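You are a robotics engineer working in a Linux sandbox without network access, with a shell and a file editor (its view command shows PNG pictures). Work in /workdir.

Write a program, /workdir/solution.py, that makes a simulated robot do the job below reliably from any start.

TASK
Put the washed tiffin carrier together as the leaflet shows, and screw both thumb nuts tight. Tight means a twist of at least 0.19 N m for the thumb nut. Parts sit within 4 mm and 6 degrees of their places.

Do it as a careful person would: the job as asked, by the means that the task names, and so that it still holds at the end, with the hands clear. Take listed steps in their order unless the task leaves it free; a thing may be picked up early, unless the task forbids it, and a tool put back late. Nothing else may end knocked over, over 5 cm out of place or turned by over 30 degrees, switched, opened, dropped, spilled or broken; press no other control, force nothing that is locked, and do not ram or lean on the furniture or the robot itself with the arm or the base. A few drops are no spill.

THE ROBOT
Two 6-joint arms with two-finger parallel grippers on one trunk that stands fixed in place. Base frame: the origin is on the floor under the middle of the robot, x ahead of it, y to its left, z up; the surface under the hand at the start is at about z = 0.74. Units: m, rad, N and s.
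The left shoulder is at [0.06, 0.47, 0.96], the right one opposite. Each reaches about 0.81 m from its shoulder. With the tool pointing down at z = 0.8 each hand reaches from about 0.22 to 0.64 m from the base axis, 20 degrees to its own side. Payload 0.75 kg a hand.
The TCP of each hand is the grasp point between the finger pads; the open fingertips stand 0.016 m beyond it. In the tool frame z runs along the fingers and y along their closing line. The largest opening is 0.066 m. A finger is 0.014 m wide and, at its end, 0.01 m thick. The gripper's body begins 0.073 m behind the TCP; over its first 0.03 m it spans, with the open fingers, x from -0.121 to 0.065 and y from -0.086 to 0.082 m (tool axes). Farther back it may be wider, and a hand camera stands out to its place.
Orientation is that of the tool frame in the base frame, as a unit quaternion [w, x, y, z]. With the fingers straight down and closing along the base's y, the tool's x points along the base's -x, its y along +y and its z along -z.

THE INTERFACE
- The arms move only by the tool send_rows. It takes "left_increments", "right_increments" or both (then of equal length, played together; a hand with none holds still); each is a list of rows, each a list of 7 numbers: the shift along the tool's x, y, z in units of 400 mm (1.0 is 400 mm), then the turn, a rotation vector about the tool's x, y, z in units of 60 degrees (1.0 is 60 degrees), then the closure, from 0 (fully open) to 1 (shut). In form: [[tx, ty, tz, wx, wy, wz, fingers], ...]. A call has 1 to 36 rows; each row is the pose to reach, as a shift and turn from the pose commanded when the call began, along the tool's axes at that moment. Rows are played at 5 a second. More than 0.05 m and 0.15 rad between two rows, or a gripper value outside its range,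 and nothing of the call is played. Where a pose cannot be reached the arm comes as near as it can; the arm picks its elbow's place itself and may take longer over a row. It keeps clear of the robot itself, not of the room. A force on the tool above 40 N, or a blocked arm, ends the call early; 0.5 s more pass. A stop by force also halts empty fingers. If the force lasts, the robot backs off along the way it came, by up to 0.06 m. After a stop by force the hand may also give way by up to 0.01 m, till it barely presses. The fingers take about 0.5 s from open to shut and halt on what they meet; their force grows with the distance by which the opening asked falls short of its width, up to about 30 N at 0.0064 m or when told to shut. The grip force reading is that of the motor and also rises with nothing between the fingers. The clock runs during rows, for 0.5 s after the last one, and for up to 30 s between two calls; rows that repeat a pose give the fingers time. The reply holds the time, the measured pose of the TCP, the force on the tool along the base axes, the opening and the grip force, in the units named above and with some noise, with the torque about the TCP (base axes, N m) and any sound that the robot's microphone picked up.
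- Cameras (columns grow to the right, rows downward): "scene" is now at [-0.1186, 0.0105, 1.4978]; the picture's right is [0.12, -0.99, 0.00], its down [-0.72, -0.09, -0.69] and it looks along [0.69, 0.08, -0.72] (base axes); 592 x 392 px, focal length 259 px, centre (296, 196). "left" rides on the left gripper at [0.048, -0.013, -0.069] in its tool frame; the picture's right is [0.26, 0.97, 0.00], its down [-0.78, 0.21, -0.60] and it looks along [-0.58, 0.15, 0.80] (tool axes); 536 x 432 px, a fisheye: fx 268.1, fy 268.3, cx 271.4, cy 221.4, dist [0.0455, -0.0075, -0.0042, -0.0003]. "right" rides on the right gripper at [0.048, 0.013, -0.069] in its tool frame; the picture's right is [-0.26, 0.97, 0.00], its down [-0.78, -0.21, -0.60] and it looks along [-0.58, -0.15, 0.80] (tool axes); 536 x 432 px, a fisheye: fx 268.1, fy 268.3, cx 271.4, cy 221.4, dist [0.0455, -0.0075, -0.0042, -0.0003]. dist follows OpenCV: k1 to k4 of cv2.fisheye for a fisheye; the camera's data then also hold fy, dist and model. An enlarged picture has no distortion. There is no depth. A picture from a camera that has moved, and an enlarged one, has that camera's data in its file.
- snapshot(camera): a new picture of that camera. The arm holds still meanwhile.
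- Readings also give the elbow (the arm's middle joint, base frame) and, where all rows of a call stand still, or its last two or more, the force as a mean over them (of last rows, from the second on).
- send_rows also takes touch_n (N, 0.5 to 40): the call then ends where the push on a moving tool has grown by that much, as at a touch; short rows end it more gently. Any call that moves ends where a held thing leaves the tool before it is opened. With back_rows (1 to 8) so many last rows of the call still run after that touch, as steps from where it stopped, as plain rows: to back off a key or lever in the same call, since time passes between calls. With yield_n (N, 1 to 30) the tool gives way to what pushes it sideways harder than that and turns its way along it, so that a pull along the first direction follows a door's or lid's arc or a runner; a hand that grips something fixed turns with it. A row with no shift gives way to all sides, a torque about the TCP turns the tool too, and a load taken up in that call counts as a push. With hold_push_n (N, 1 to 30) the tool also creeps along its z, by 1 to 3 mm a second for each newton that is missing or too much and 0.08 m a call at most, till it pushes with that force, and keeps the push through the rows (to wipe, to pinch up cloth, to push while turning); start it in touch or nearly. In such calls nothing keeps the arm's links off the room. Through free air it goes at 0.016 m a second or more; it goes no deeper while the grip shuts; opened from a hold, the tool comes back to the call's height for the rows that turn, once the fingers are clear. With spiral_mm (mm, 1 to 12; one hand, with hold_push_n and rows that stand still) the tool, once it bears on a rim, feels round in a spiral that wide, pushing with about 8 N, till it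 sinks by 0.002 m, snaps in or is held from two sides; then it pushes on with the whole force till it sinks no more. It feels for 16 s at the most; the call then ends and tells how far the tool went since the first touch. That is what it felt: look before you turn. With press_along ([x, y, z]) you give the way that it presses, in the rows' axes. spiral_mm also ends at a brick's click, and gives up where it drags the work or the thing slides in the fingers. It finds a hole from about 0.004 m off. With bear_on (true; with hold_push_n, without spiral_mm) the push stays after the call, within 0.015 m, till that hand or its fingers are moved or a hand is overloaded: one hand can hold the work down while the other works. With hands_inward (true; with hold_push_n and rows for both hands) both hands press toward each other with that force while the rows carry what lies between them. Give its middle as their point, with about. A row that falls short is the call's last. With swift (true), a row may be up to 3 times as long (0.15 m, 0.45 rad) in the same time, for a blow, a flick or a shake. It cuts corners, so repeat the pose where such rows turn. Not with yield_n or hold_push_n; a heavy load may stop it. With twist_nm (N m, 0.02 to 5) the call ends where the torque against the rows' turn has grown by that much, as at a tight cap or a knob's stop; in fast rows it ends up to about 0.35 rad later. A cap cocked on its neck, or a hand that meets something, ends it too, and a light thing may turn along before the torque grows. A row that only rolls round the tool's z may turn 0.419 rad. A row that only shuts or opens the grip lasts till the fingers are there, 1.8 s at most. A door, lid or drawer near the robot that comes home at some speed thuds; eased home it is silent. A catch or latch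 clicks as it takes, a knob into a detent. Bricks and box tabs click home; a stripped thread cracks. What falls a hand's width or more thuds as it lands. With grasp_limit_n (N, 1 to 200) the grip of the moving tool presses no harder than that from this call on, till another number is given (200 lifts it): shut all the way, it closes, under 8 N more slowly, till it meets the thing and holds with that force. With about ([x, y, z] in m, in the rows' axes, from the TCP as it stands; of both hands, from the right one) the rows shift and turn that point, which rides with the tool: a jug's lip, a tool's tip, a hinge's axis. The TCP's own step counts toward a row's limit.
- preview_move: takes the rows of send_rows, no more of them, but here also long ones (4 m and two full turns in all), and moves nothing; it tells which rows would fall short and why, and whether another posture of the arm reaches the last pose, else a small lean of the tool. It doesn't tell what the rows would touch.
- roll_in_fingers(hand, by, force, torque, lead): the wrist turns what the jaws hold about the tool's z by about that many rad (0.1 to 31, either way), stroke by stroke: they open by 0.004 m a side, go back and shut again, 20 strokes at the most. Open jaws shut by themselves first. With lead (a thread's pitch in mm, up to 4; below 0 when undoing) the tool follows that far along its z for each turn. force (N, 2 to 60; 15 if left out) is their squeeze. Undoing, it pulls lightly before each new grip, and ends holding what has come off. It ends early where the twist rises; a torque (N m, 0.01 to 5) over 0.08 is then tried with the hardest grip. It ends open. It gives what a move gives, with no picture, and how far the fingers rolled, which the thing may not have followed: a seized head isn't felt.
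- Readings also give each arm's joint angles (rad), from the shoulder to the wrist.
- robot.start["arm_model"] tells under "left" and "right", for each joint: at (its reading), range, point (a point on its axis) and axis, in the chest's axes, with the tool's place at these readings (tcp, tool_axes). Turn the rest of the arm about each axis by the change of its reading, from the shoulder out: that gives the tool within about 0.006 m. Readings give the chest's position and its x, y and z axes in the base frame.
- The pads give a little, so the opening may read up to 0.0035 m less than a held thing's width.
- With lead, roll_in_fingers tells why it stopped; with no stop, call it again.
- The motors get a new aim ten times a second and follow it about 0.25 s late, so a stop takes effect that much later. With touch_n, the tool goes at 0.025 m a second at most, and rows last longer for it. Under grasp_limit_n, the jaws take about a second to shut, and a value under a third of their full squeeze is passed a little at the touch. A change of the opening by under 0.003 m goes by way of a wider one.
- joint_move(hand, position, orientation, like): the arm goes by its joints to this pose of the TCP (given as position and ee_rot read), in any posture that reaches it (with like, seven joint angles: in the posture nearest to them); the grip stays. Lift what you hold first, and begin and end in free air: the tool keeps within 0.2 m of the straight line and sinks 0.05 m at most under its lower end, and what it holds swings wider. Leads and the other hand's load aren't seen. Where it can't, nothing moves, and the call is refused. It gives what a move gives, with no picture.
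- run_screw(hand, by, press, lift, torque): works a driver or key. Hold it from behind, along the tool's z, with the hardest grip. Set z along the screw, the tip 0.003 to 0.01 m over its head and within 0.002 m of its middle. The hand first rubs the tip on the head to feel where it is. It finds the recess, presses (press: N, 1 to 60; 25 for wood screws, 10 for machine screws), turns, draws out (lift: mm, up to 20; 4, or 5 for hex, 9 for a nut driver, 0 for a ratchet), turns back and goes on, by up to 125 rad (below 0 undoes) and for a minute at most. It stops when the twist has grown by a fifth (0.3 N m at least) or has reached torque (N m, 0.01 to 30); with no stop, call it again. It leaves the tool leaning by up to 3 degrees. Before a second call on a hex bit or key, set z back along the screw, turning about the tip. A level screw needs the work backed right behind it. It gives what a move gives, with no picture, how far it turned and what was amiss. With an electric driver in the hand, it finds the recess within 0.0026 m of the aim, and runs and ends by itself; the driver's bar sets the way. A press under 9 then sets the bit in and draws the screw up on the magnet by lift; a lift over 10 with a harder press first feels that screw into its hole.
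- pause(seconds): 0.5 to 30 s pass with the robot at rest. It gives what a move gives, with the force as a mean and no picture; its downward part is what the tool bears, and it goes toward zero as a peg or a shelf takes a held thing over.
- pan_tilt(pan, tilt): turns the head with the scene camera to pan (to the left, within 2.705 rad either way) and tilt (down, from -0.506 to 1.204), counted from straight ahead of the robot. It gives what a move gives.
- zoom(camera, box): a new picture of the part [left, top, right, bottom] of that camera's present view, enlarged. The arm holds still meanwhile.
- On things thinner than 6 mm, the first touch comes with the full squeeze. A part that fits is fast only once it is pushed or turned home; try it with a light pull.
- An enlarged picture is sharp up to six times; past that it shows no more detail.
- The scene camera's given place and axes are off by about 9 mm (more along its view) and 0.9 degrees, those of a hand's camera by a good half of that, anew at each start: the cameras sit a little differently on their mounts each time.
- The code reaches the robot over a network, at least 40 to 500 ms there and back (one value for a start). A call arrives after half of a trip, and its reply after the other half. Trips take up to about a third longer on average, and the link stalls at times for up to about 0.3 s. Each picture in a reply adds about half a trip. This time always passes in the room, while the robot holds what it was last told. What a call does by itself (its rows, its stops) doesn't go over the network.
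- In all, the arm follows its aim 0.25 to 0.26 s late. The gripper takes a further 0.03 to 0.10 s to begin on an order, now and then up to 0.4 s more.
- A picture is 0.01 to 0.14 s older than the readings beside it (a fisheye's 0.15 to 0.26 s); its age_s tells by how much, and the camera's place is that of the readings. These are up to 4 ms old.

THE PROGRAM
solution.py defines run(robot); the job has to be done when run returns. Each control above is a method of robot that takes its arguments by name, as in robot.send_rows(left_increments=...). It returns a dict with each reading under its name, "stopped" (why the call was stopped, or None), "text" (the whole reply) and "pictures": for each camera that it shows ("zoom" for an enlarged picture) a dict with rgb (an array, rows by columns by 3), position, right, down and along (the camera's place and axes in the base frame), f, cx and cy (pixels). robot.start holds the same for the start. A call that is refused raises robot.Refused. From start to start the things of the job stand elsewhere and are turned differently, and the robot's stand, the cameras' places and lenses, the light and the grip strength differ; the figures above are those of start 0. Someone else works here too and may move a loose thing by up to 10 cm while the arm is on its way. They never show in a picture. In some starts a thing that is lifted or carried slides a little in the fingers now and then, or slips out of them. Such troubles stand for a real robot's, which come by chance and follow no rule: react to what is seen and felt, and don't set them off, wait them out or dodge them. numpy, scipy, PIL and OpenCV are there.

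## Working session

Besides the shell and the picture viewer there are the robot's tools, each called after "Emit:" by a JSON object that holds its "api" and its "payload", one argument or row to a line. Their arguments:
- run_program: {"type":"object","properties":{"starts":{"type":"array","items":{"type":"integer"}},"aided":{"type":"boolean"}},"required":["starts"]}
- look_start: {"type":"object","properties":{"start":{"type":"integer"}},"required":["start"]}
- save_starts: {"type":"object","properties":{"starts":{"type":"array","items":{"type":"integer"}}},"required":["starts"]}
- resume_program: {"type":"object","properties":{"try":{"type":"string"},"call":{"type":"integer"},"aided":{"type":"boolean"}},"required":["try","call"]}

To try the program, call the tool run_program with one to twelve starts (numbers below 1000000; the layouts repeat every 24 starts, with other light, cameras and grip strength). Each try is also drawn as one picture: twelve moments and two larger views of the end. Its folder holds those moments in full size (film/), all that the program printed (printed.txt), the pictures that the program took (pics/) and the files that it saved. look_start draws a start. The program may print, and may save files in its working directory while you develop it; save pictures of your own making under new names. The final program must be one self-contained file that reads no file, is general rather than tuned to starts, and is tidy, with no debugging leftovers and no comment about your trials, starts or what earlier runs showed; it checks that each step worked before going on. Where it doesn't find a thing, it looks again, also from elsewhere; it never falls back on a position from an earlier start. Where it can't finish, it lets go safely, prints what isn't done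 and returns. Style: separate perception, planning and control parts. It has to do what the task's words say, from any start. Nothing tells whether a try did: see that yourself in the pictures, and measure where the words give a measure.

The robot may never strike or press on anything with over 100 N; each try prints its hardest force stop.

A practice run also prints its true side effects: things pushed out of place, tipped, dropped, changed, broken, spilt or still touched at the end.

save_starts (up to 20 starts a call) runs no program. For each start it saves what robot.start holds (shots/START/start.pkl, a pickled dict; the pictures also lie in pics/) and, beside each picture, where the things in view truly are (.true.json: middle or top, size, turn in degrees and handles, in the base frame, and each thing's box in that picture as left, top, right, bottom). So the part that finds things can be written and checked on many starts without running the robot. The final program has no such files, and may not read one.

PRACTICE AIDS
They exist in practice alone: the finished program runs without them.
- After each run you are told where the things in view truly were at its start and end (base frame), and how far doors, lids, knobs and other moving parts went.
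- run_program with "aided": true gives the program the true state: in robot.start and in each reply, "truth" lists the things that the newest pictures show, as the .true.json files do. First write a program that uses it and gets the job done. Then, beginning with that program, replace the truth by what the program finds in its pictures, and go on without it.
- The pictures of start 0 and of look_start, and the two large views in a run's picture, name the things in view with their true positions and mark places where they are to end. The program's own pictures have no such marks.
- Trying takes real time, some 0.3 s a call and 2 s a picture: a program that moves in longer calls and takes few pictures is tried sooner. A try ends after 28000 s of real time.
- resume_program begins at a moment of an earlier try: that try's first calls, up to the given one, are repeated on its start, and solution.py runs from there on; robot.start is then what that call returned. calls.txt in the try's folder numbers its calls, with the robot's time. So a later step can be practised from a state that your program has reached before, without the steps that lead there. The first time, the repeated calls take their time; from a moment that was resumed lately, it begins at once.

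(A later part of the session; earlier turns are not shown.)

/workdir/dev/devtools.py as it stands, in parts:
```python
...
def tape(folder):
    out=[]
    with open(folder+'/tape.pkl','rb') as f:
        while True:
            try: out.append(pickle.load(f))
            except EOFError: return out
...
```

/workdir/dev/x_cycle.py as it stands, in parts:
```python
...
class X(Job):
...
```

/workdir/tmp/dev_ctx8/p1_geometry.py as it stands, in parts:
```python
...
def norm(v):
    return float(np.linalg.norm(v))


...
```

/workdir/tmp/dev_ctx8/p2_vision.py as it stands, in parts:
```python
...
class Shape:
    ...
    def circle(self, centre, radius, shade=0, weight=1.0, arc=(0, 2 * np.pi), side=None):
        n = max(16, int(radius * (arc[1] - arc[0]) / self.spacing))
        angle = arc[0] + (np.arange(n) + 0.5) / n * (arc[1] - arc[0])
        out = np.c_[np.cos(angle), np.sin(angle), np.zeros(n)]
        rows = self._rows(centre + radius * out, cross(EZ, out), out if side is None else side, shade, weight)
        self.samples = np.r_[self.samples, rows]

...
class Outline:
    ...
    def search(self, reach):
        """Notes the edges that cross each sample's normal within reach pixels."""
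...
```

```bash
cd /workdir/dev; cat > cyc.py <<'E'
import sys,re,numpy as np, devtools as D, cv2
w=lambda a:(a+180)%360-180
ims=[]
for s in sys.argv[2:]:
    run='/workdir/runs/%s_start%s'%(sys.argv[1],s); T=D.tape(run); im=np.full((135,1500,3),255,np.uint8); ph=0; ang={}
    Y=lambda v:int(120-v*250)
    for line in open(run+'/log.txt'):
        m=re.search(r'X phase (\d)',line)
        if m: ph=int(m[1])
        m=re.search(r'#(\d+) X ([LR]) (on |off) f\S+ (\S+) (.*)',line)
        if not m or ph>4: continue
        pts=[tuple(map(float,p.split('@'))) for p in m[5].split()]; side=m[2]; x0=0 if side=='L' else 750; X=lambda t:int((t-5.45)*460)+20+x0
        if side not in ang:
            tr=T[int(m[1])][2]['truth']; fr=[t for t in tr if t['name']=='carrier frame'][0]; nuts=[t for t in tr if t['name']=='thumb nut']; n=nuts[int((nuts[0]['centre'][1]>nuts[1]['centre'][1])!=(side=='L'))]
            out=np.degrees(np.arctan2(*(np.array(n['centre'])-fr['centre'])[1::-1])); a=w(n['yaw']-out); ang[side]=a
            for k in range(-16,16):
                t=pts[-1][1]+(a-90*k)/360
                if 5.45<t<7: cv2.line(im,(X(t),0),(X(t),120),(200,230,200) if k%4 else (0,200,0)); cv2.putText(im,'%d'%w(90*k),(X(t)+1,10),0,.3,(0,130,0))
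            for t in np.arange(5.6,7.01,.2): cv2.putText(im,'%.1f'%t,(X(t)-10,133),0,.35,(0,0,0)); cv2.line(im,(X(t),115),(X(t),123),(0,0,0))
            for v in np.arange(0,.5,.1): cv2.line(im,(x0+20,Y(v)),(x0+740,Y(v)),(230,)*3)
            cv2.putText(im,'%s %s first in phase %d'%(s,side,ph),(x0+25,25),0,.4,(0,0,0))
        c={1:(0,0,255),2:(255,0,0),3:(0,160,255),4:(200,0,200)}[ph]; p=np.array([(X(t),Y(v)) for v,t in pts])
        if m[3]=='on ': cv2.polylines(im,[p],0,c,1,cv2.LINE_AA)
        for q in p: cv2.circle(im,tuple(map(int,q)),2,c,-1 if m[3]=='on ' else 1)
    ims.append(im)
cv2.imwrite('/workdir/tmp/cyc.png',np.vstack(ims))
E
python cyc.py 035 25 31 37 48 54 76 77 81 82 90
```

```text
(no output)
```

View /workdir/tmp/cyc.png

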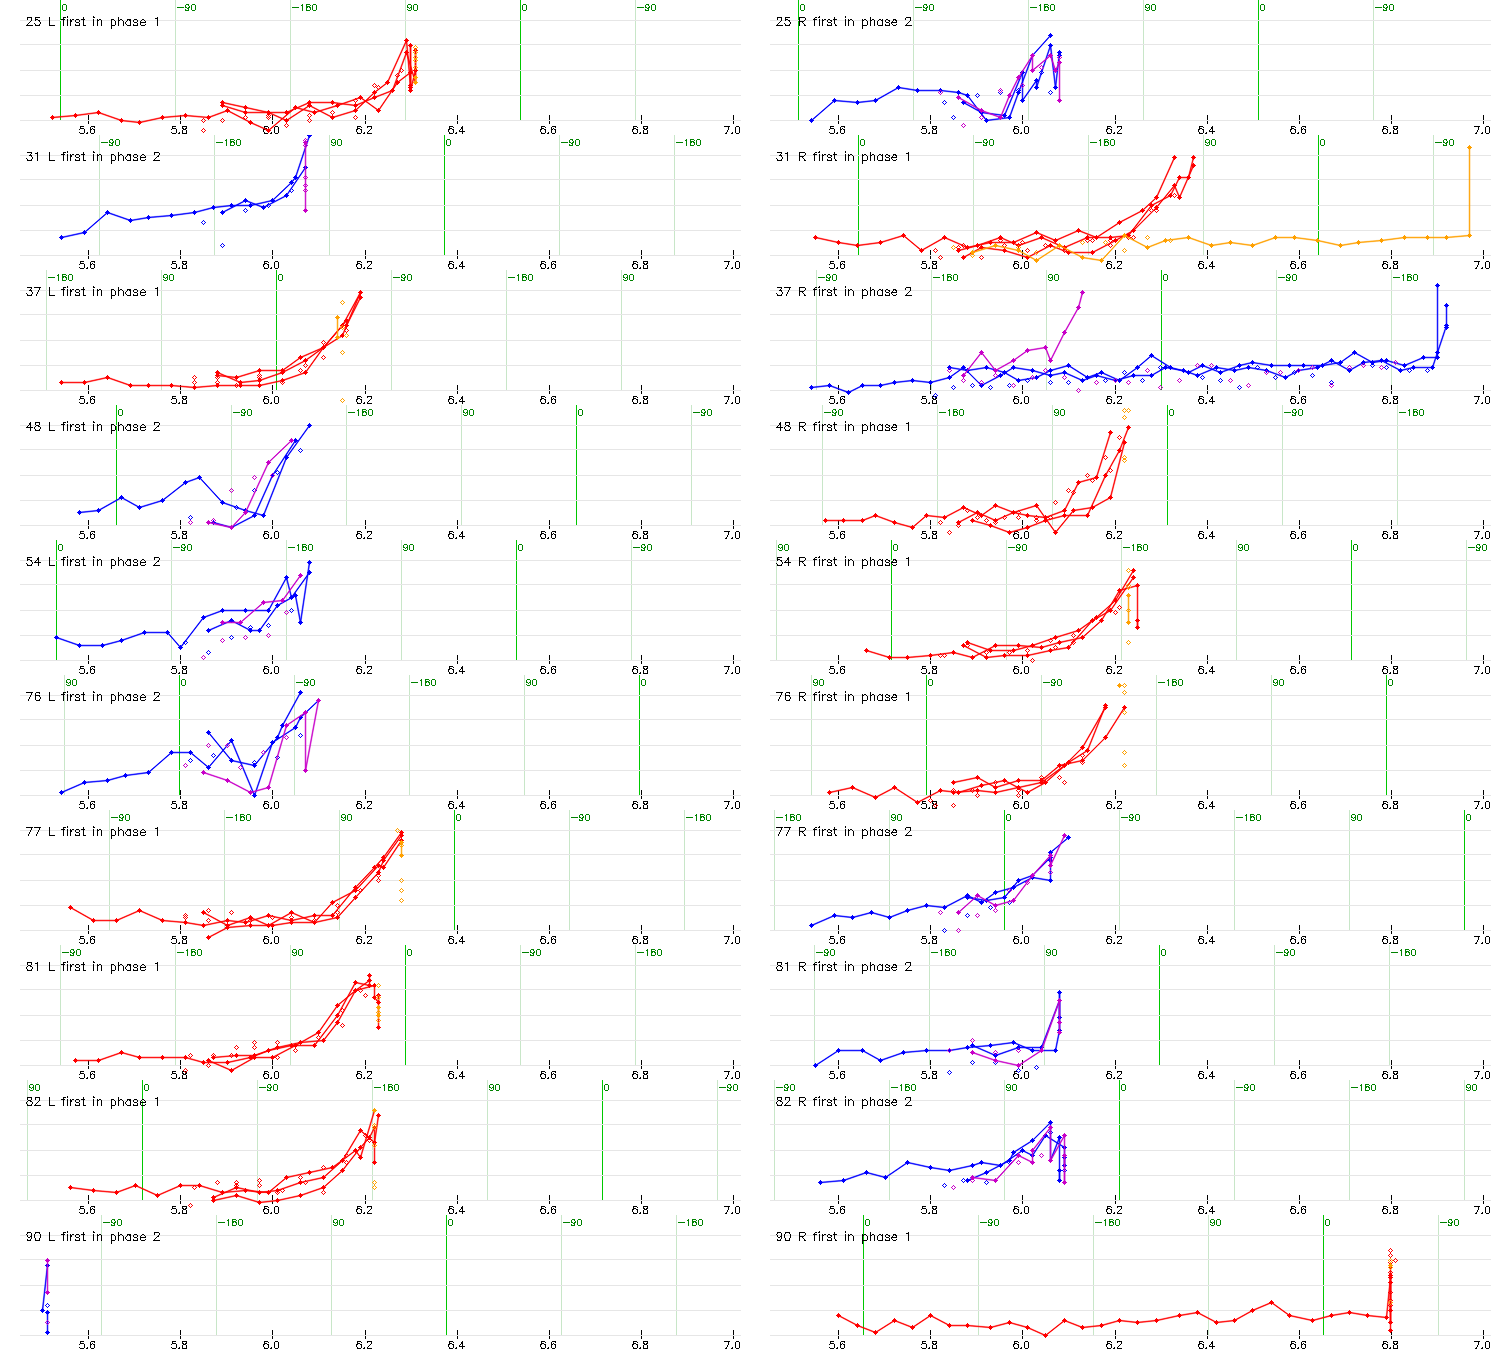

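```bash
cd /workdir/dev; cat > off2.py <<'E'
import sys,re,numpy as np, devtools as D
w=lambda a:(a+90)%180-90
def offs(T,lo,hi,side):
    P=[]
    for n,a,r in T[lo:hi+1]:
        tr=r.get('truth') or []; g=lambda nm:[t for t in tr if t['name']==nm]
        if not(g('carrier frame') and g('carrying handle') and len(g('thumb nut'))==2): continue
        fr,H,N=g('carrier frame')[0],g('carrying handle')[0],g('thumb nut'); N.sort(key=lambda t:t['centre'][1]*(1 if side=='R' else -1))
        mid=(np.array(N[0]['centre'])+N[1]['centre']+fr['centre'])[:2]/3; u=(np.array(N[0]['centre'])-N[1]['centre'])[:2]; u/=np.linalg.norm(u); v=np.array([-u[1],u[0]])
        d=(np.array(H['centre'][:2])-mid)*1000; L=g('tin lid'); top=max(g('food tin'),key=lambda t:t['centre'][2]); e=(np.array(top['centre'][:2])-mid)*1000
        P.append([d@u,d@v,w(H['yaw']-fr['yaw']),e@u,e@v,w(top['yaw']-fr['yaw'])])
    m=np.mean(P,0); return 'out %5.2f tan %5.2f (c %5.2f yaw %5.2f) lug %5.2f %5.2f n%d'%(m[0],m[1]+m[2]*1.29,m[1],m[2],m[3],m[4]+m[5]*1.29,len(P))
OFF={('31',3),('37',2),('81',2),('81',4),('90',1)}
for s in sys.argv[2:]:
    run='/workdir/runs/%s_start%s'%(sys.argv[1],s); T=D.tape(run); ph=[]
    for line in open(run+'/log.txt'):
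        if m:=re.search(r'#(\d+) X phase (\d)',line): ph.append([int(m[2]),int(m[1])+15,None,None])
        if m:=re.search(r'#(\d+) X ([LR]) o',line): ph[-1][2:]=int(m[1]),m[2]
    for p,lo,hi,side in ph[:4]: print(s,p,side,offs(T,lo,hi,side),'OFF' if (s,p) in OFF else '')
E
python off2.py 035 25 31 37 48 54 76 77 81 82 90
```

```text
25 1 L out  1.16 tan -0.04 (c  0.50 yaw -0.42) lug  0.37 -1.36 n86 
25 2 R out -1.31 tan -1.24 (c -0.51 yaw -0.57) lug -0.29  0.70 n46 
25 3 L out  1.09 tan -0.86 (c  0.28 yaw -0.89) lug  0.37 -2.20 n18 
25 4 R out -1.34 tan -1.14 (c -0.43 yaw -0.55) lug -0.37  0.56 n31 
31 1 R out -0.50 tan  0.32 (c  0.32 yaw  0.00) lug  0.33  0.24 n88 
31 2 L out  0.47 tan -0.97 (c -0.22 yaw -0.58) lug -0.40 -1.14 n38 
31 3 R out -0.47 tan  0.05 (c -0.00 yaw  0.04) lug  0.46  0.08 n47 OFF
31 4 L out  0.46 tan  1.19 (c  0.18 yaw  0.79) lug -0.37 -0.58 n19 
37 1 L out  1.34 tan  0.45 (c  0.81 yaw -0.28) lug  0.85 -0.51 n71 
37 2 R out -1.26 tan -0.97 (c -0.58 yaw -0.30) lug -0.76  0.93 n116 OFF
37 3 L out  1.09 tan  1.10 (c  1.10 yaw  0.00) lug  0.58 -0.78 n18 
37 4 R out -1.20 tan -1.78 (c -1.08 yaw -0.54) lug -0.45  1.34 n50 
48 1 R out  1.34 tan  0.31 (c  0.55 yaw -0.19) lug  0.67 -0.53 n80 
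48 2 L out -1.46 tan -0.93 (c -0.08 yaw -0.66) lug -1.02 -0.15 n38 
48 3 R out  1.45 tan -1.16 (c  0.13 yaw -1.00) lug  0.97 -1.69 n19 
48 4 L out -1.74 tan -0.90 (c  0.01 yaw -0.70) lug -1.05 -0.33 n20 
54 1 R out  0.61 tan  1.29 (c  1.06 yaw  0.17) lug  1.13  1.33 n75 
54 2 L out -1.03 tan -1.06 (c -1.06 yaw  0.00) lug -1.22 -0.36 n43 
54 3 R out  0.53 tan  1.20 (c  1.20 yaw  0.00) lug  1.46  1.17 n21 
54 4 L out -0.82 tan -1.04 (c -1.04 yaw  0.00) lug -0.82 -0.47 n25 
76 1 R out  0.44 tan  0.50 (c  0.73 yaw -0.18) lug  1.62  0.14 n67 
76 2 L out -1.42 tan -0.89 (c -0.67 yaw -0.17) lug -1.85 -0.13 n40 
76 3 R out  1.18 tan -0.64 (c  0.27 yaw -0.71) lug  1.70 -0.79 n17 
76 4 L out -1.10 tan -0.44 (c -0.23 yaw -0.16) lug -2.10 -0.20 n25 
77 1 L out  1.27 tan  0.86 (c  0.28 yaw  0.46) lug  0.54 -1.07 n79 
77 2 R out -1.25 tan  0.75 (c -0.30 yaw  0.82) lug -0.41  2.04 n44 
77 3 L out  1.26 tan  0.67 (c  0.06 yaw  0.47) lug  0.33 -1.10 n19 
77 4 R out -1.51 tan  0.43 (c -0.24 yaw  0.52) lug -0.64  1.26 n25 
81 1 L out  0.93 tan  1.57 (c  1.04 yaw  0.41) lug -0.14  0.10 n76 
81 2 R out -1.06 tan -1.05 (c -0.89 yaw -0.12) lug -0.00  0.17 n41 OFF
81 3 L out  0.95 tan  0.38 (c  0.83 yaw -0.35) lug  0.02 -0.29 n17 
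81 4 R out -1.01 tan -1.19 (c -0.86 yaw -0.26) lug  0.01  0.09 n23 OFF
82 1 L out  0.39 tan  0.44 (c  0.90 yaw -0.36) lug  1.31 -0.41 n76 
82 2 R out -0.53 tan -1.46 (c -0.99 yaw -0.36) lug -1.32  0.42 n47 
82 3 L out  0.07 tan -0.08 (c  0.83 yaw -0.71) lug  1.11 -0.32 n17 
82 4 R out -0.40 tan -1.30 (c -1.06 yaw -0.19) lug -1.14  0.13 n26 
90 1 R out  0.75 tan  1.65 (c  1.13 yaw  0.40) lug  0.95  0.65 n67 OFF
90 2 L out -1.50 tan -0.68 (c -1.18 yaw  0.39) lug -1.54  1.16 n18 
90 3 R out  1.10 tan  1.45 (c  1.31 yaw  0.11) lug  1.19 -0.05 n18 
90 4 L out -0.81 tan -1.33 (c -1.33 yaw  0.00) lug -1.11  0.64 n15 
```

```bash
cd /workdir/dev; cat snd2.py | head -20; python snd2.py 035_start31 035_start37 035_start81 035_start90 2>&1 | grep -v "joints allow" | cut -c1-200 | head -30; python det.py 035_start31 596 700 | cut -c1-200 | awk 'NR%2==0'
```

```text
import sys,pickle,re
for run in sys.argv[1:]:
    out=[]
    with open('/workdir/runs/'+run+'/tape.pkl','rb') as f:
        i=0
        while True:
            try: n,a,r=pickle.load(f)
            except EOFError: break
            if n=='send_rows':
                for l in r['text'].split('\n'):
                    if not re.match(r'(time_s|left_|right_|chest|head|left joints|right joints|stopped in row)',l) and 'mean' not in l: out.append('#%d %s'%(i,l[:60]))
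            i+=1
    print(run,len(out),'; '.join(out)[:600])
035_start31 1 #330 the right tool went since the first touch: [-0.0002, -0.0013
035_start37 1 #266 the left tool went since the first touch: [0.0006, 0.0023, -
035_start81 0 
035_start90 1 #363 the right tool went since the first touch: [-0.0027, -0.0015
#597 r roll  17 tw 0.29 op 24.7 F[-2 -3 -1] fr 86 t0 z841| h(0,0,110)-180/0 n(74,0,87)-47/0 n(-74,1,86)-62/0 l(-1,1,80)75/0 
#599 r roll -34 tw 0.37 op 24.9 F[1 1 1] fr 86 t0 z841| h(0,0,110)-180/0 n(74,0,87)-46/0 n(-74,1,86)-78/0 l(-1,1,80)75/0 
#614 r roll   0 tw -0.08 op 25.0 F[1 2 0] fr 86 t0 z841| h(0,0,110)-180/0 n(74,0,87)-46/0 n(-74,1,86)-80/0 l(-1,1,80)75/0 
#626 l roll  17 tw 0.16 op 24.3 F[ 4 -5  0] fr 86 t0 z841| h(0,0,110)-180/0 n(74,0,87)-79/0 n(-74,1,86)-80/0 l(-1,1,80)75/0 
#628 l roll -34 tw 0.21 op 24.9 F[-1  2  1] fr 86 t0 z841| h(0,-1,110)179/0 n(74,-1,87)-113/0 n(-74,0,86)-80/0 l(-1,0,80)74/0 
#630 l roll  17 tw 0.23 op 24.9 F[ 5 -6  2] fr 86 t0 z841| h(1,-1,110)179/0 n(74,-1,87)-147/0 n(-73,0,86)-80/0 l(-1,0,80)74/0 
#632 l roll  17 tw 0.26 op 24.1 F[0 0 0] fr 86 t0 z841| h(1,-1,110)179/0 n(74,-1,86)-179/0 n(-74,0,86)-80/0 l(0,0,80)74/0 
#634 l roll -34 tw 0.27 op 24.6 F[ 2 -2  0] fr 85 t0 z841| h(0,0,110)-180/0 n(73,0,87)152/0 n(-74,1,86)-79/0 l(-1,1,80)75/0 
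#636 l roll  17 tw 0.36 op 24.6 F[ 4 -5  2] fr 85 t0 z841| h(0,-1,110)-180/0 n(74,-1,86)118/0 n(-74,0,86)-79/0 l(-1,0,80)75/0 
#638 l roll  17 tw 0.55 op 24.4 F[ 0  1 -1] fr 85 t0 z841| h(0,0,110)179/0 n(73,-1,86)105/0 n(-74,1,86)-80/0 l(-1,1,80)74/0 
#643 l roll -17 tw -0.25 op 24.3 F[ 2 -2  2] fr 86 t0 z841| h(0,0,110)179/0 n(74,0,87)138/0 n(-74,1,86)-80/0 l(-1,1,80)74/0 
#645 l roll  34 tw -0.09 op 24.6 F[-3  4  0] fr 86 t0 z841| h(0,0,110)-180/0 n(73,1,87)172/0 n(-75,0,86)-79/0 l(-1,1,80)75/0 
#652 l roll  -9 tw 0.24 op 24.2 F[ 0  0 -1] fr 86 t0 z841| h(1,0,110)179/0 n(74,0,86)173/0 n(-74,0,86)-79/0 l(0,0,80)75/0 
#654 l roll  17 tw 0.26 op 24.2 F[ 3 -3  2] fr 86 t0 z841| h(1,0,110)179/0 n(74,0,86)140/0 n(-74,0,86)-79/0 l(0,1,80)74/0 
#656 l roll  17 tw 0.42 op 24.6 F[0 0 0] fr 86 t0 z841| h(1,0,110)179/0 n(74,0,86)108/0 n(-73,1,86)-79/0 l(0,1,80)74/0 
#681 r roll   9 tw -0.13 op 24.7 F[0 0 0] fr 86 t0 z841| h(0,0,110)-180/0 n(73,0,86)108/0 n(-74,0,86)-62/0 l(-1,1,80)75/0 
#683 r roll -17 tw -0.09 op 24.7 F[1 1 0] fr 86 t0 z841| h(1,0,110)-180/0 n(74,0,86)108/0 n(-73,0,86)-27/0 l(0,1,80)75/0 
#685 r roll -17 tw -0.12 op 24.9 F[-2 -1  0] fr 86 t0 z841| h(1,0,110)-180/0 n(74,1,86)108/0 n(-74,0,86)6/0 l(0,1,80)75/0 
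#687 r roll  34 tw -0.08 op 24.2 F[-1 -1  1] fr 86 t0 z841| h(1,0,110)-180/0 n(74,0,86)108/0 n(-74,0,86)40/0 l(0,1,80)75/0 
#689 r roll -17 tw -0.11 op 24.1 F[-1 -1  0] fr 86 t0 z841| h(1,0,110)-180/0 n(74,0,86)108/0 n(-74,0,87)74/0 l(0,1,80)75/0 
#691 r roll -17 tw -0.10 op 24.7 F[-1  0  0] fr 86 t0 z841| h(1,0,110)-180/0 n(74,0,86)108/0 n(-74,0,87)107/0 l(0,1,80)75/0 
#698 r roll  17 tw 0.14 op 24.5 F[-1 -2  0] fr 86 t0 z841| h(1,0,110)-180/0 n(74,0,86)108/0 n(-74,0,87)74/0 l(0,1,80)75/0 
```

```bash
cd /workdir/dev; cat > hz.py <<'E'
import sys,numpy as np, devtools as D
run,side,lo,hi=sys.argv[1],sys.argv[2],int(sys.argv[3]),int(sys.argv[4]); T=D.tape('/workdir/runs/'+run); last=None; tot=0; yaw=None
for i in range(lo,hi):
    n,a,r=T[i]; tr=r.get('truth') or []; g=lambda nm:[t for t in tr if t['name']==nm]
    if not g('carrier frame') or len(g('thumb nut'))<2: continue
    fr=g('carrier frame')[0]; N=sorted(g('thumb nut'),key=lambda t:t['centre'][1]*(1 if side=='R' else -1)); y=N[0]['yaw']-fr['yaw']
    tot+=0 if yaw is None else -((y-yaw+180)%360-180)/360; yaw=y
    z=lambda t:'%d/%d/%d'%(round(t['foot_top_z'][0]*1000)-750,round(t['centre'][2]*1000)-750,round(t['foot_top_z'][1]*1000)-750)+('t%d'%t['tilt'] if t['tilt'] else '')
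    s='H %s lid %s top %s nut %s other %s fr %s'%(z(g('carrying handle')[0]),z(g('tin lid')[0]),z(max(g('food tin'),key=lambda t:t['centre'][2])),z(N[0]),z(N[1]),z(fr))
    if s!=last: print('#%d %+.2f'%(i,tot),s)
    last=s
print('end %+.2f'%tot)
E
echo 37R from 5.51; python hz.py 035_start37 R 555 596; echo 90R from 5.56; python hz.py 035_start90 R 462 502; echo 31R from 5.85;  python hz.py 035_start31 R 695 726
```

```text
37R from 5.51
#555 +0.00 H 165/201/237 lid 155/171/187 top 106/133/161 nut 169/178/186 other 169/177/186 fr 0/91/181
#557 +0.07 H 165/201/237 lid 155/171/187 top 106/134/161 nut 169/178/186 other 169/177/186 fr 0/91/181
#558 +0.11 H 165/201/237 lid 155/171/187 top 106/133/161 nut 169/178/186 other 169/177/186 fr 0/91/181
#563 +0.29 H 165/201/237 lid 155/171/187 top 106/133/161 nut 169/177/186 other 169/177/186 fr 0/91/181
#577 +0.80 H 164/201/237 lid 155/171/187 top 106/133/161 nut 168/177/185 other 169/177/186 fr 0/91/181
#583 +1.02 H 164/200/237 lid 155/171/187 top 106/133/161 nut 168/177/185 other 169/177/186 fr 0/91/181
#587 +1.16 H 164/200/237 lid 154/171/187 top 106/133/161 nut 168/177/185 other 169/177/186 fr 0/91/181
#589 +1.24 H 164/200/237 lid 154/171/187 top 105/133/161 nut 168/177/185 other 169/177/186 fr 0/91/181
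#591 +1.31 H 164/200/237 lid 154/171/187 top 105/133/161 nut 168/176/185 other 169/177/186 fr 0/91/181
end +1.34
90R from 5.56
#462 +0.00 H 165/201/237 lid 155/171/187 top 106/133/161 nut 169/178/186 other 169/178/186 fr 0/91/181
#463 +0.04 H 165/201/237 lid 155/171/187 top 106/134/161 nut 169/178/186 other 169/178/186 fr 0/91/181
#466 +0.16 H 165/201/237 lid 155/171/187 top 106/134/161 nut 169/178/186 other 169/178/186 fr 0/91/182
#467 +0.21 H 165/201/237 lid 155/171/187 top 106/134/161 nut 169/178/186 other 169/178/186 fr 0/91/181
#468 +0.25 H 165/201/237 lid 155/171/187 top 106/134/161 nut 169/177/186 other 169/178/186 fr 0/91/181
#472 +0.41 H 165/201/237 lid 155/171/187 top 106/133/161 nut 169/177/186 other 169/178/186 fr 0/91/181
#473 +0.45 H 165/201/237 lid 155/171/187 top 106/134/161 nut 169/177/186 other 169/178/186 fr 0/91/181
#474 +0.49 H 165/201/237 lid 155/171/187 top 106/133/161 nut 169/177/186 other 169/178/186 fr 0/91/181
#476 +0.57 H 164/201/237 lid 155/171/187 top 106/133/161 nut 169/177/186 other 169/178/186 fr 0/91/181
#478 +0.66 H 164/201/237 lid 155/171/187 top 106/133/161 nut 168/177/185 other 169/178/186 fr 0/91/181
#483 +0.86 H 164/201/237 lid 154/171/187 top 105/133/161 nut 168/177/185 other 169/178/186 fr 0/91/181
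#490 +1.12 H 165/201/238 lid 155/171/188 top 106/134/162 nut 169/177/186 other 169/178/186 fr 0/91/182
#492 +1.12 H 165/201/238 lid 155/171/188 top 106/134/162 nut 169/177/186 other 169/178/186 fr 0/91/181
#493 +1.12 H 165/201/238 lid 155/171/188 top 106/134/162 nut 168/177/186 other 169/178/186 fr 0/91/181
end +1.12
31R from 5.85
#695 +0.00 H 165/201/237 lid 155/171/187 top 106/133/161 nut 169/178/186 other 169/177/186 fr 0/91/181
#699 +0.14 H 165/201/237 lid 155/171/187 top 106/133/161 nut 169/177/186 other 169/177/186 fr 0/91/181
#709 +0.61 H 164/201/237 lid 155/171/187 top 106/133/161 nut 168/177/186 other 169/177/186 fr 0/91/181
#710 +0.65 H 164/201/237 lid 155/171/187 top 106/133/161 nut 168/177/185 other 169/177/186 fr 0/91/181
#716 +0.93 H 164/200/237 lid 155/171/187 top 106/133/161 nut 168/177/185 other 169/177/186 fr 0/91/181
#718 +1.03 H 164/200/237 lid 154/171/187 top 106/133/161 nut 168/177/185 other 169/177/186 fr 0/91/181
#719 +1.07 H 164/200/237 lid 154/171/187 top 105/133/161 nut 168/177/185 other 169/177/186 fr 0/91/181
#721 +1.12 H 165/201/237 lid 155/171/187 top 106/133/161 nut 169/177/186 other 169/177/186 fr 0/91/181
end +1.12
```

```bash
cd /workdir/dev; echo 31R; python hz.py 035_start31 R 719 815;  echo 90R; python hz.py 035_start90 R 488 600; echo 37R; python hz.py 035_start37 R 590 600; python hz.py 035_start37 R 657 705; echo on-state 31R ph1; python hz.py 035_start31 R 520 660
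```

```text
31R
#719 +0.00 H 164/200/237 lid 154/171/187 top 105/133/161 nut 168/177/185 other 169/177/186 fr 0/91/181
#721 +0.05 H 165/201/237 lid 155/171/187 top 106/133/161 nut 169/177/186 other 169/177/186 fr 0/91/181
#746 +0.05 H 165/201/237 lid 155/171/187 top 106/134/161 nut 169/177/186 other 169/178/186 fr 0/91/182
#748 +0.05 H 165/201/237 lid 155/171/187 top 106/133/161 nut 169/177/186 other 169/177/186 fr 0/91/181
#782 +0.04 H 164/203/241t2 lid 154/173/192t2 top 104/135/167t2 nut 168/177/186t2 other 172/181/190t2 fr -2/93/187t2
#783 +0.04 H 163/206/249t6 lid 151/176/201t6 top 101/139/177t6 nut 167/177/188t6 other 178/188/198t6 fr -5/96/198t6
#784 +0.04 H 165/201/237 lid 155/171/187 top 106/133/161 nut 169/177/186 other 169/177/186 fr 0/91/181
#806 +0.04 H 165/202/239t1 lid 155/172/189t1 top 105/134/164t1 nut 169/178/186t1 other 170/179/188t1 fr -1/92/184t1
#807 +0.04 H 165/204/243t3 lid 154/174/194t3 top 104/136/169t3 nut 169/178/187t3 other 173/182/192t3 fr -2/94/190t3
#808 +0.04 H 165/201/237 lid 155/171/187 top 106/133/161 nut 169/177/186 other 169/177/186 fr 0/91/181
end +0.04
90R
#488 +0.00 H 164/201/237 lid 154/171/187 top 105/133/161 nut 168/177/185 other 169/178/186 fr 0/91/181
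#490 +0.06 H 165/201/238 lid 155/171/188 top 106/134/162 nut 169/177/186 other 169/178/186 fr 0/91/182
#492 +0.06 H 165/201/238 lid 155/171/188 top 106/134/162 nut 169/177/186 other 169/178/186 fr 0/91/181
#493 +0.06 H 165/201/238 lid 155/171/188 top 106/134/162 nut 168/177/186 other 169/178/186 fr 0/91/181
#535 +0.06 H 164/201/238 lid 155/171/188 top 106/134/162 nut 168/177/186 other 169/178/186 fr 0/91/181
#546 +0.06 H 164/201/238 lid 155/171/188 top 106/134/162 nut 168/177/186 other 169/178/187 fr 0/91/181
#547 +0.06 H 164/201/238 lid 155/171/188 top 106/134/162 nut 168/177/186 other 169/178/186 fr 0/91/181
#550 +0.06 H 164/201/238 lid 155/171/188 top 106/134/162 nut 168/177/186 other 170/178/187 fr 0/91/182
#551 +0.05 H 164/201/238 lid 155/171/188 top 106/134/162 nut 168/177/186 other 169/178/186 fr 0/91/181
#556 +0.06 H 164/201/238 lid 155/171/188 top 106/134/162 nut 168/177/186 other 169/178/187 fr 0/91/181
#559 +0.06 H 164/201/238 lid 155/171/188 top 106/134/162 nut 168/177/186 other 169/178/186 fr 0/91/181
#561 +0.06 H 165/201/238 lid 155/171/188 top 106/134/162 nut 168/177/186 other 169/178/186 fr 0/91/181
#571 +0.06 H 165/201/237 lid 155/171/188 top 106/134/162 nut 168/177/186 other 169/178/186 fr 0/91/181
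#572 +0.06 H 165/201/238 lid 155/171/188 top 106/134/162 nut 168/177/186 other 169/178/186 fr 0/91/181
#582 +0.06 H 164/201/238 lid 155/171/188 top 106/134/162 nut 168/177/186 other 169/178/186 fr 0/91/181
#583 +0.06 H 165/201/238 lid 155/171/188 top 106/134/162 nut 168/177/186 other 169/178/186 fr 0/91/181
#584 +0.06 H 164/201/238 lid 155/171/188 top 106/134/162 nut 168/177/186 other 169/178/187 fr 0/91/181
#589 +0.06 H 165/201/238 lid 155/171/188 top 106/134/162 nut 168/177/186 other 169/178/186 fr 0/91/181
#592 +0.05 H 165/201/237 lid 155/171/187 top 106/134/161 nut 169/177/186 other 169/178/186 fr 0/91/182
#593 +0.06 H 165/202/239t1 lid 155/172/189t1 top 106/135/163t1 nut 170/179/188t1 other 169/178/186t1 fr -1/92/184t1
#594 +0.06 H 165/201/238 lid 155/171/188 top 106/134/162 nut 168/177/186 other 169/178/186 fr 0/91/181
#595 +0.06 H 164/201/238 lid 155/171/188 top 106/134/162 nut 168/177/186 other 169/178/186 fr 0/91/181
#596 +0.06 H 165/201/238 lid 155/171/188 top 106/134/162 nut 168/177/186 other 169/178/186 fr 0/91/181
end +0.06
37R
#590 +0.00 H 164/200/237 lid 154/171/187 top 105/133/161 nut 168/177/185 other 169/177/186 fr 0/91/181
#591 +0.04 H 164/200/237 lid 154/171/187 top 105/133/161 nut 168/176/185 other 169/177/186 fr 0/91/181
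#599 -0.02 H 164/200/237 lid 154/171/187 top 105/133/161 nut 168/177/185 other 169/177/186 fr 0/91/181
end -0.02
#657 +0.00 H 164/200/237 lid 154/171/187 top 106/133/161 nut 168/177/185 other 169/177/186 fr 0/91/181
#658 +0.04 H 164/200/237 lid 154/171/187 top 105/133/161 nut 168/177/185 other 169/177/186 fr 0/91/181
#659 +0.07 H 164/200/237 lid 154/171/187 top 105/133/161 nut 168/176/185 other 169/177/186 fr 0/91/181
#662 +0.10 H 164/200/237 lid 154/171/187 top 105/133/161 nut 168/177/185 other 169/177/186 fr 0/91/181
#663 +0.10 H 164/200/237 lid 154/171/187 top 105/133/161 nut 168/176/185 other 169/177/186 fr 0/91/181
#666 +0.07 H 165/201/237 lid 155/171/187 top 106/133/161 nut 169/177/186 other 169/177/186 fr 0/91/181
#688 +0.06 H 165/202/239t1 lid 155/172/189t1 top 105/134/163t1 nut 168/177/186t1 other 170/179/188t1 fr -1/91/184t1
#689 +0.06 H 165/201/237 lid 155/171/187 top 106/133/161 nut 169/177/186 other 169/178/186 fr 0/91/182
#690 +0.06 H 165/201/237 lid 155/171/187 top 106/133/161 nut 169/177/186 other 169/177/186 fr 0/91/181
end +0.06
on-state 31R ph1
#520 +0.00 H 165/201/237 lid 155/171/187 top 106/133/161 nut 169/178/186 other 169/178/186 fr 0/91/181
#521 +0.04 H 165/201/237 lid 155/171/187 top 106/134/161 nut 169/178/186 other 169/178/186 fr 0/91/181
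#526 +0.28 H 165/201/237 lid 155/171/187 top 106/133/161 nut 169/178/186 other 169/178/186 fr 0/91/181
#527 +0.33 H 165/201/237 lid 155/171/187 top 106/134/161 nut 169/178/186 other 169/178/186 fr 0/91/181
#528 +0.38 H 165/201/237 lid 155/171/187 top 106/133/161 nut 169/177/186 other 169/178/186 fr 0/91/181
#533 +0.61 H 165/201/237 lid 155/171/187 top 106/134/161 nut 169/177/186 other 169/178/186 fr 0/91/181
#542 +0.51 H 165/201/237 lid 155/171/187 top 106/133/161 nut 169/177/186 other 169/178/186 fr 0/91/181
#547 +0.27 H 165/201/237 lid 155/171/187 top 106/133/161 nut 169/178/186 other 169/178/186 fr 0/91/181
#555 +0.32 H 165/201/237 lid 155/171/187 top 106/133/161 nut 169/177/186 other 169/178/186 fr 0/91/181
#556 +0.36 H 165/201/237 lid 155/171/187 top 106/134/161 nut 169/178/186 other 169/178/186 fr 0/91/181
#557 +0.41 H 165/201/237 lid 155/171/187 top 106/134/161 nut 169/177/186 other 169/178/186 fr 0/91/181
#559 +0.51 H 165/201/237 lid 155/171/187 top 106/133/161 nut 169/177/186 other 169/178/186 fr 0/91/181
#562 +0.64 H 165/201/237 lid 155/171/187 top 106/134/161 nut 169/177/186 other 169/178/186 fr 0/91/181
#576 +0.49 H 165/201/237 lid 155/171/187 top 106/133/161 nut 169/177/186 other 169/178/186 fr 0/91/181
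#580 +0.31 H 165/201/237 lid 155/171/187 top 106/134/161 nut 169/178/186 other 169/178/186 fr 0/91/182
#581 +0.26 H 165/201/237 lid 155/171/187 top 106/133/161 nut 169/178/186 other 169/178/186 fr 0/91/181
#590 +0.35 H 165/201/237 lid 155/171/187 top 106/134/161 nut 169/177/186 other 169/178/186 fr 0/91/181
#591 +0.40 H 165/201/237 lid 155/171/187 top 106/133/161 nut 169/177/186 other 169/178/186 fr 0/91/181
#593 +0.49 H 165/201/237 lid 155/171/187 top 106/134/161 nut 169/177/186 other 169/178/186 fr 0/91/181
#597 +0.67 H 165/201/237 lid 155/171/187 top 106/134/161 nut 169/177/186 other 169/178/186 fr 0/91/182
#598 +0.69 H 165/201/237 lid 155/171/187 top 106/134/161 nut 169/177/186 other 169/178/186 fr 0/91/181
#631 +0.72 H 165/201/237 lid 155/171/187 top 106/133/161 nut 169/177/186 other 169/178/186 fr 0/91/181
#632 +0.72 H 165/201/237 lid 155/171/187 top 106/133/161 nut 169/177/186 other 169/177/186 fr 0/91/181
#633 +0.72 H 165/201/237 lid 155/171/187 top 106/134/161 nut 169/177/186 other 169/178/186 fr 0/91/181
#634 +0.72 H 165/201/237 lid 155/171/187 top 106/133/161 nut 169/177/186 other 169/178/186 fr 0/91/182
#635 +0.72 H 165/201/237 lid 155/171/187 top 106/133/161 nut 169/177/186 other 169/177/186 fr 0/91/181
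#642 +0.72 H 165/201/237 lid 155/171/188 top 106/134/162 nut 169/177/186 other 169/178/186 fr 0/91/182
#643 +0.72 H 165/201/237 lid 155/171/187 top 106/134/162 nut 169/177/186 other 169/178/186 fr 0/91/182
#644 +0.72 H 165/201/238 lid 155/171/187 top 106/134/162 nut 169/177/186 other 169/178/186 fr 0/91/182
#645 +0.72 H 165/201/237 lid 155/171/187 top 106/134/162 nut 169/177/186 other 169/178/186 fr 0/91/182
#646 +0.72 H 165/201/237 lid 155/171/187 top 106/134/161 nut 169/177/186 other 169/178/186 fr 0/91/182
#647 +0.72 H 165/201/237 lid 155/171/187 top 106/133/161 nut 169/177/186 other 169/177/186 fr 0/91/181
end +0.72
```

```bash
cd /workdir; ls; ls dev; wc -l dev/p*.py; ls runs | tail -30
```

```text
dev
pics
runs
shots
solution.py
start0
tmp
__pycache__
a_dither.py
a_prof.py
ang.py
base.py
bench.py
build.py
calib.py
cyc.py
dbg.py
det.py
devtools.py
ed.py
fake.py
header.txt
hts.py
hz.py
ident.py
kin.py
lag.py
meas.py
mock.py
mont.py
off.py
off2.py
p1_geometry.py
p2_vision.py
p3_parts.py
p4_linkage.py
p5_arm.py
p6_scene.py
p7_eyes.py
p8_planner.py
p9_job.py
ramp.py
replay.py
shapes_param.py
snd.py
snd2.py
sol_dev.py
st.py
strokes.py
t_clear.py
t_exec.py
t_f.py
t_hand.py
t_level.py
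t_nuts.py
t_plan.py
t_st.py
t_survey.py
t_trunk.py
t_why.py
tp.sh
tr.py
tr2.py
trunkgap.py
turns.py
x_bare.py
x_cycle.py
x_dither.py
x_prof.py
x_spiral.py
   108 dev/p1_geometry.py
   442 dev/p2_vision.py
   188 dev/p3_parts.py
    83 dev/p4_linkage.py
   221 dev/p5_arm.py
   305 dev/p6_scene.py
   220 dev/p7_eyes.py
   413 dev/p8_planner.py
   474 dev/p9_job.py
  2454 total
032_start88
032_start89
032_start90
032_start95
033_start0
033_start3
034_start25
034_start31
034_start37
034_start48
034_start54
034_start76
034_start77
034_start80
034_start81
034_start82
034_start90
034_start95
035_start25
035_start31
035_start37
035_start48
035_start54
035_start76
035_start77
035_start80
035_start81
035_start82
035_start90
035_start95
```

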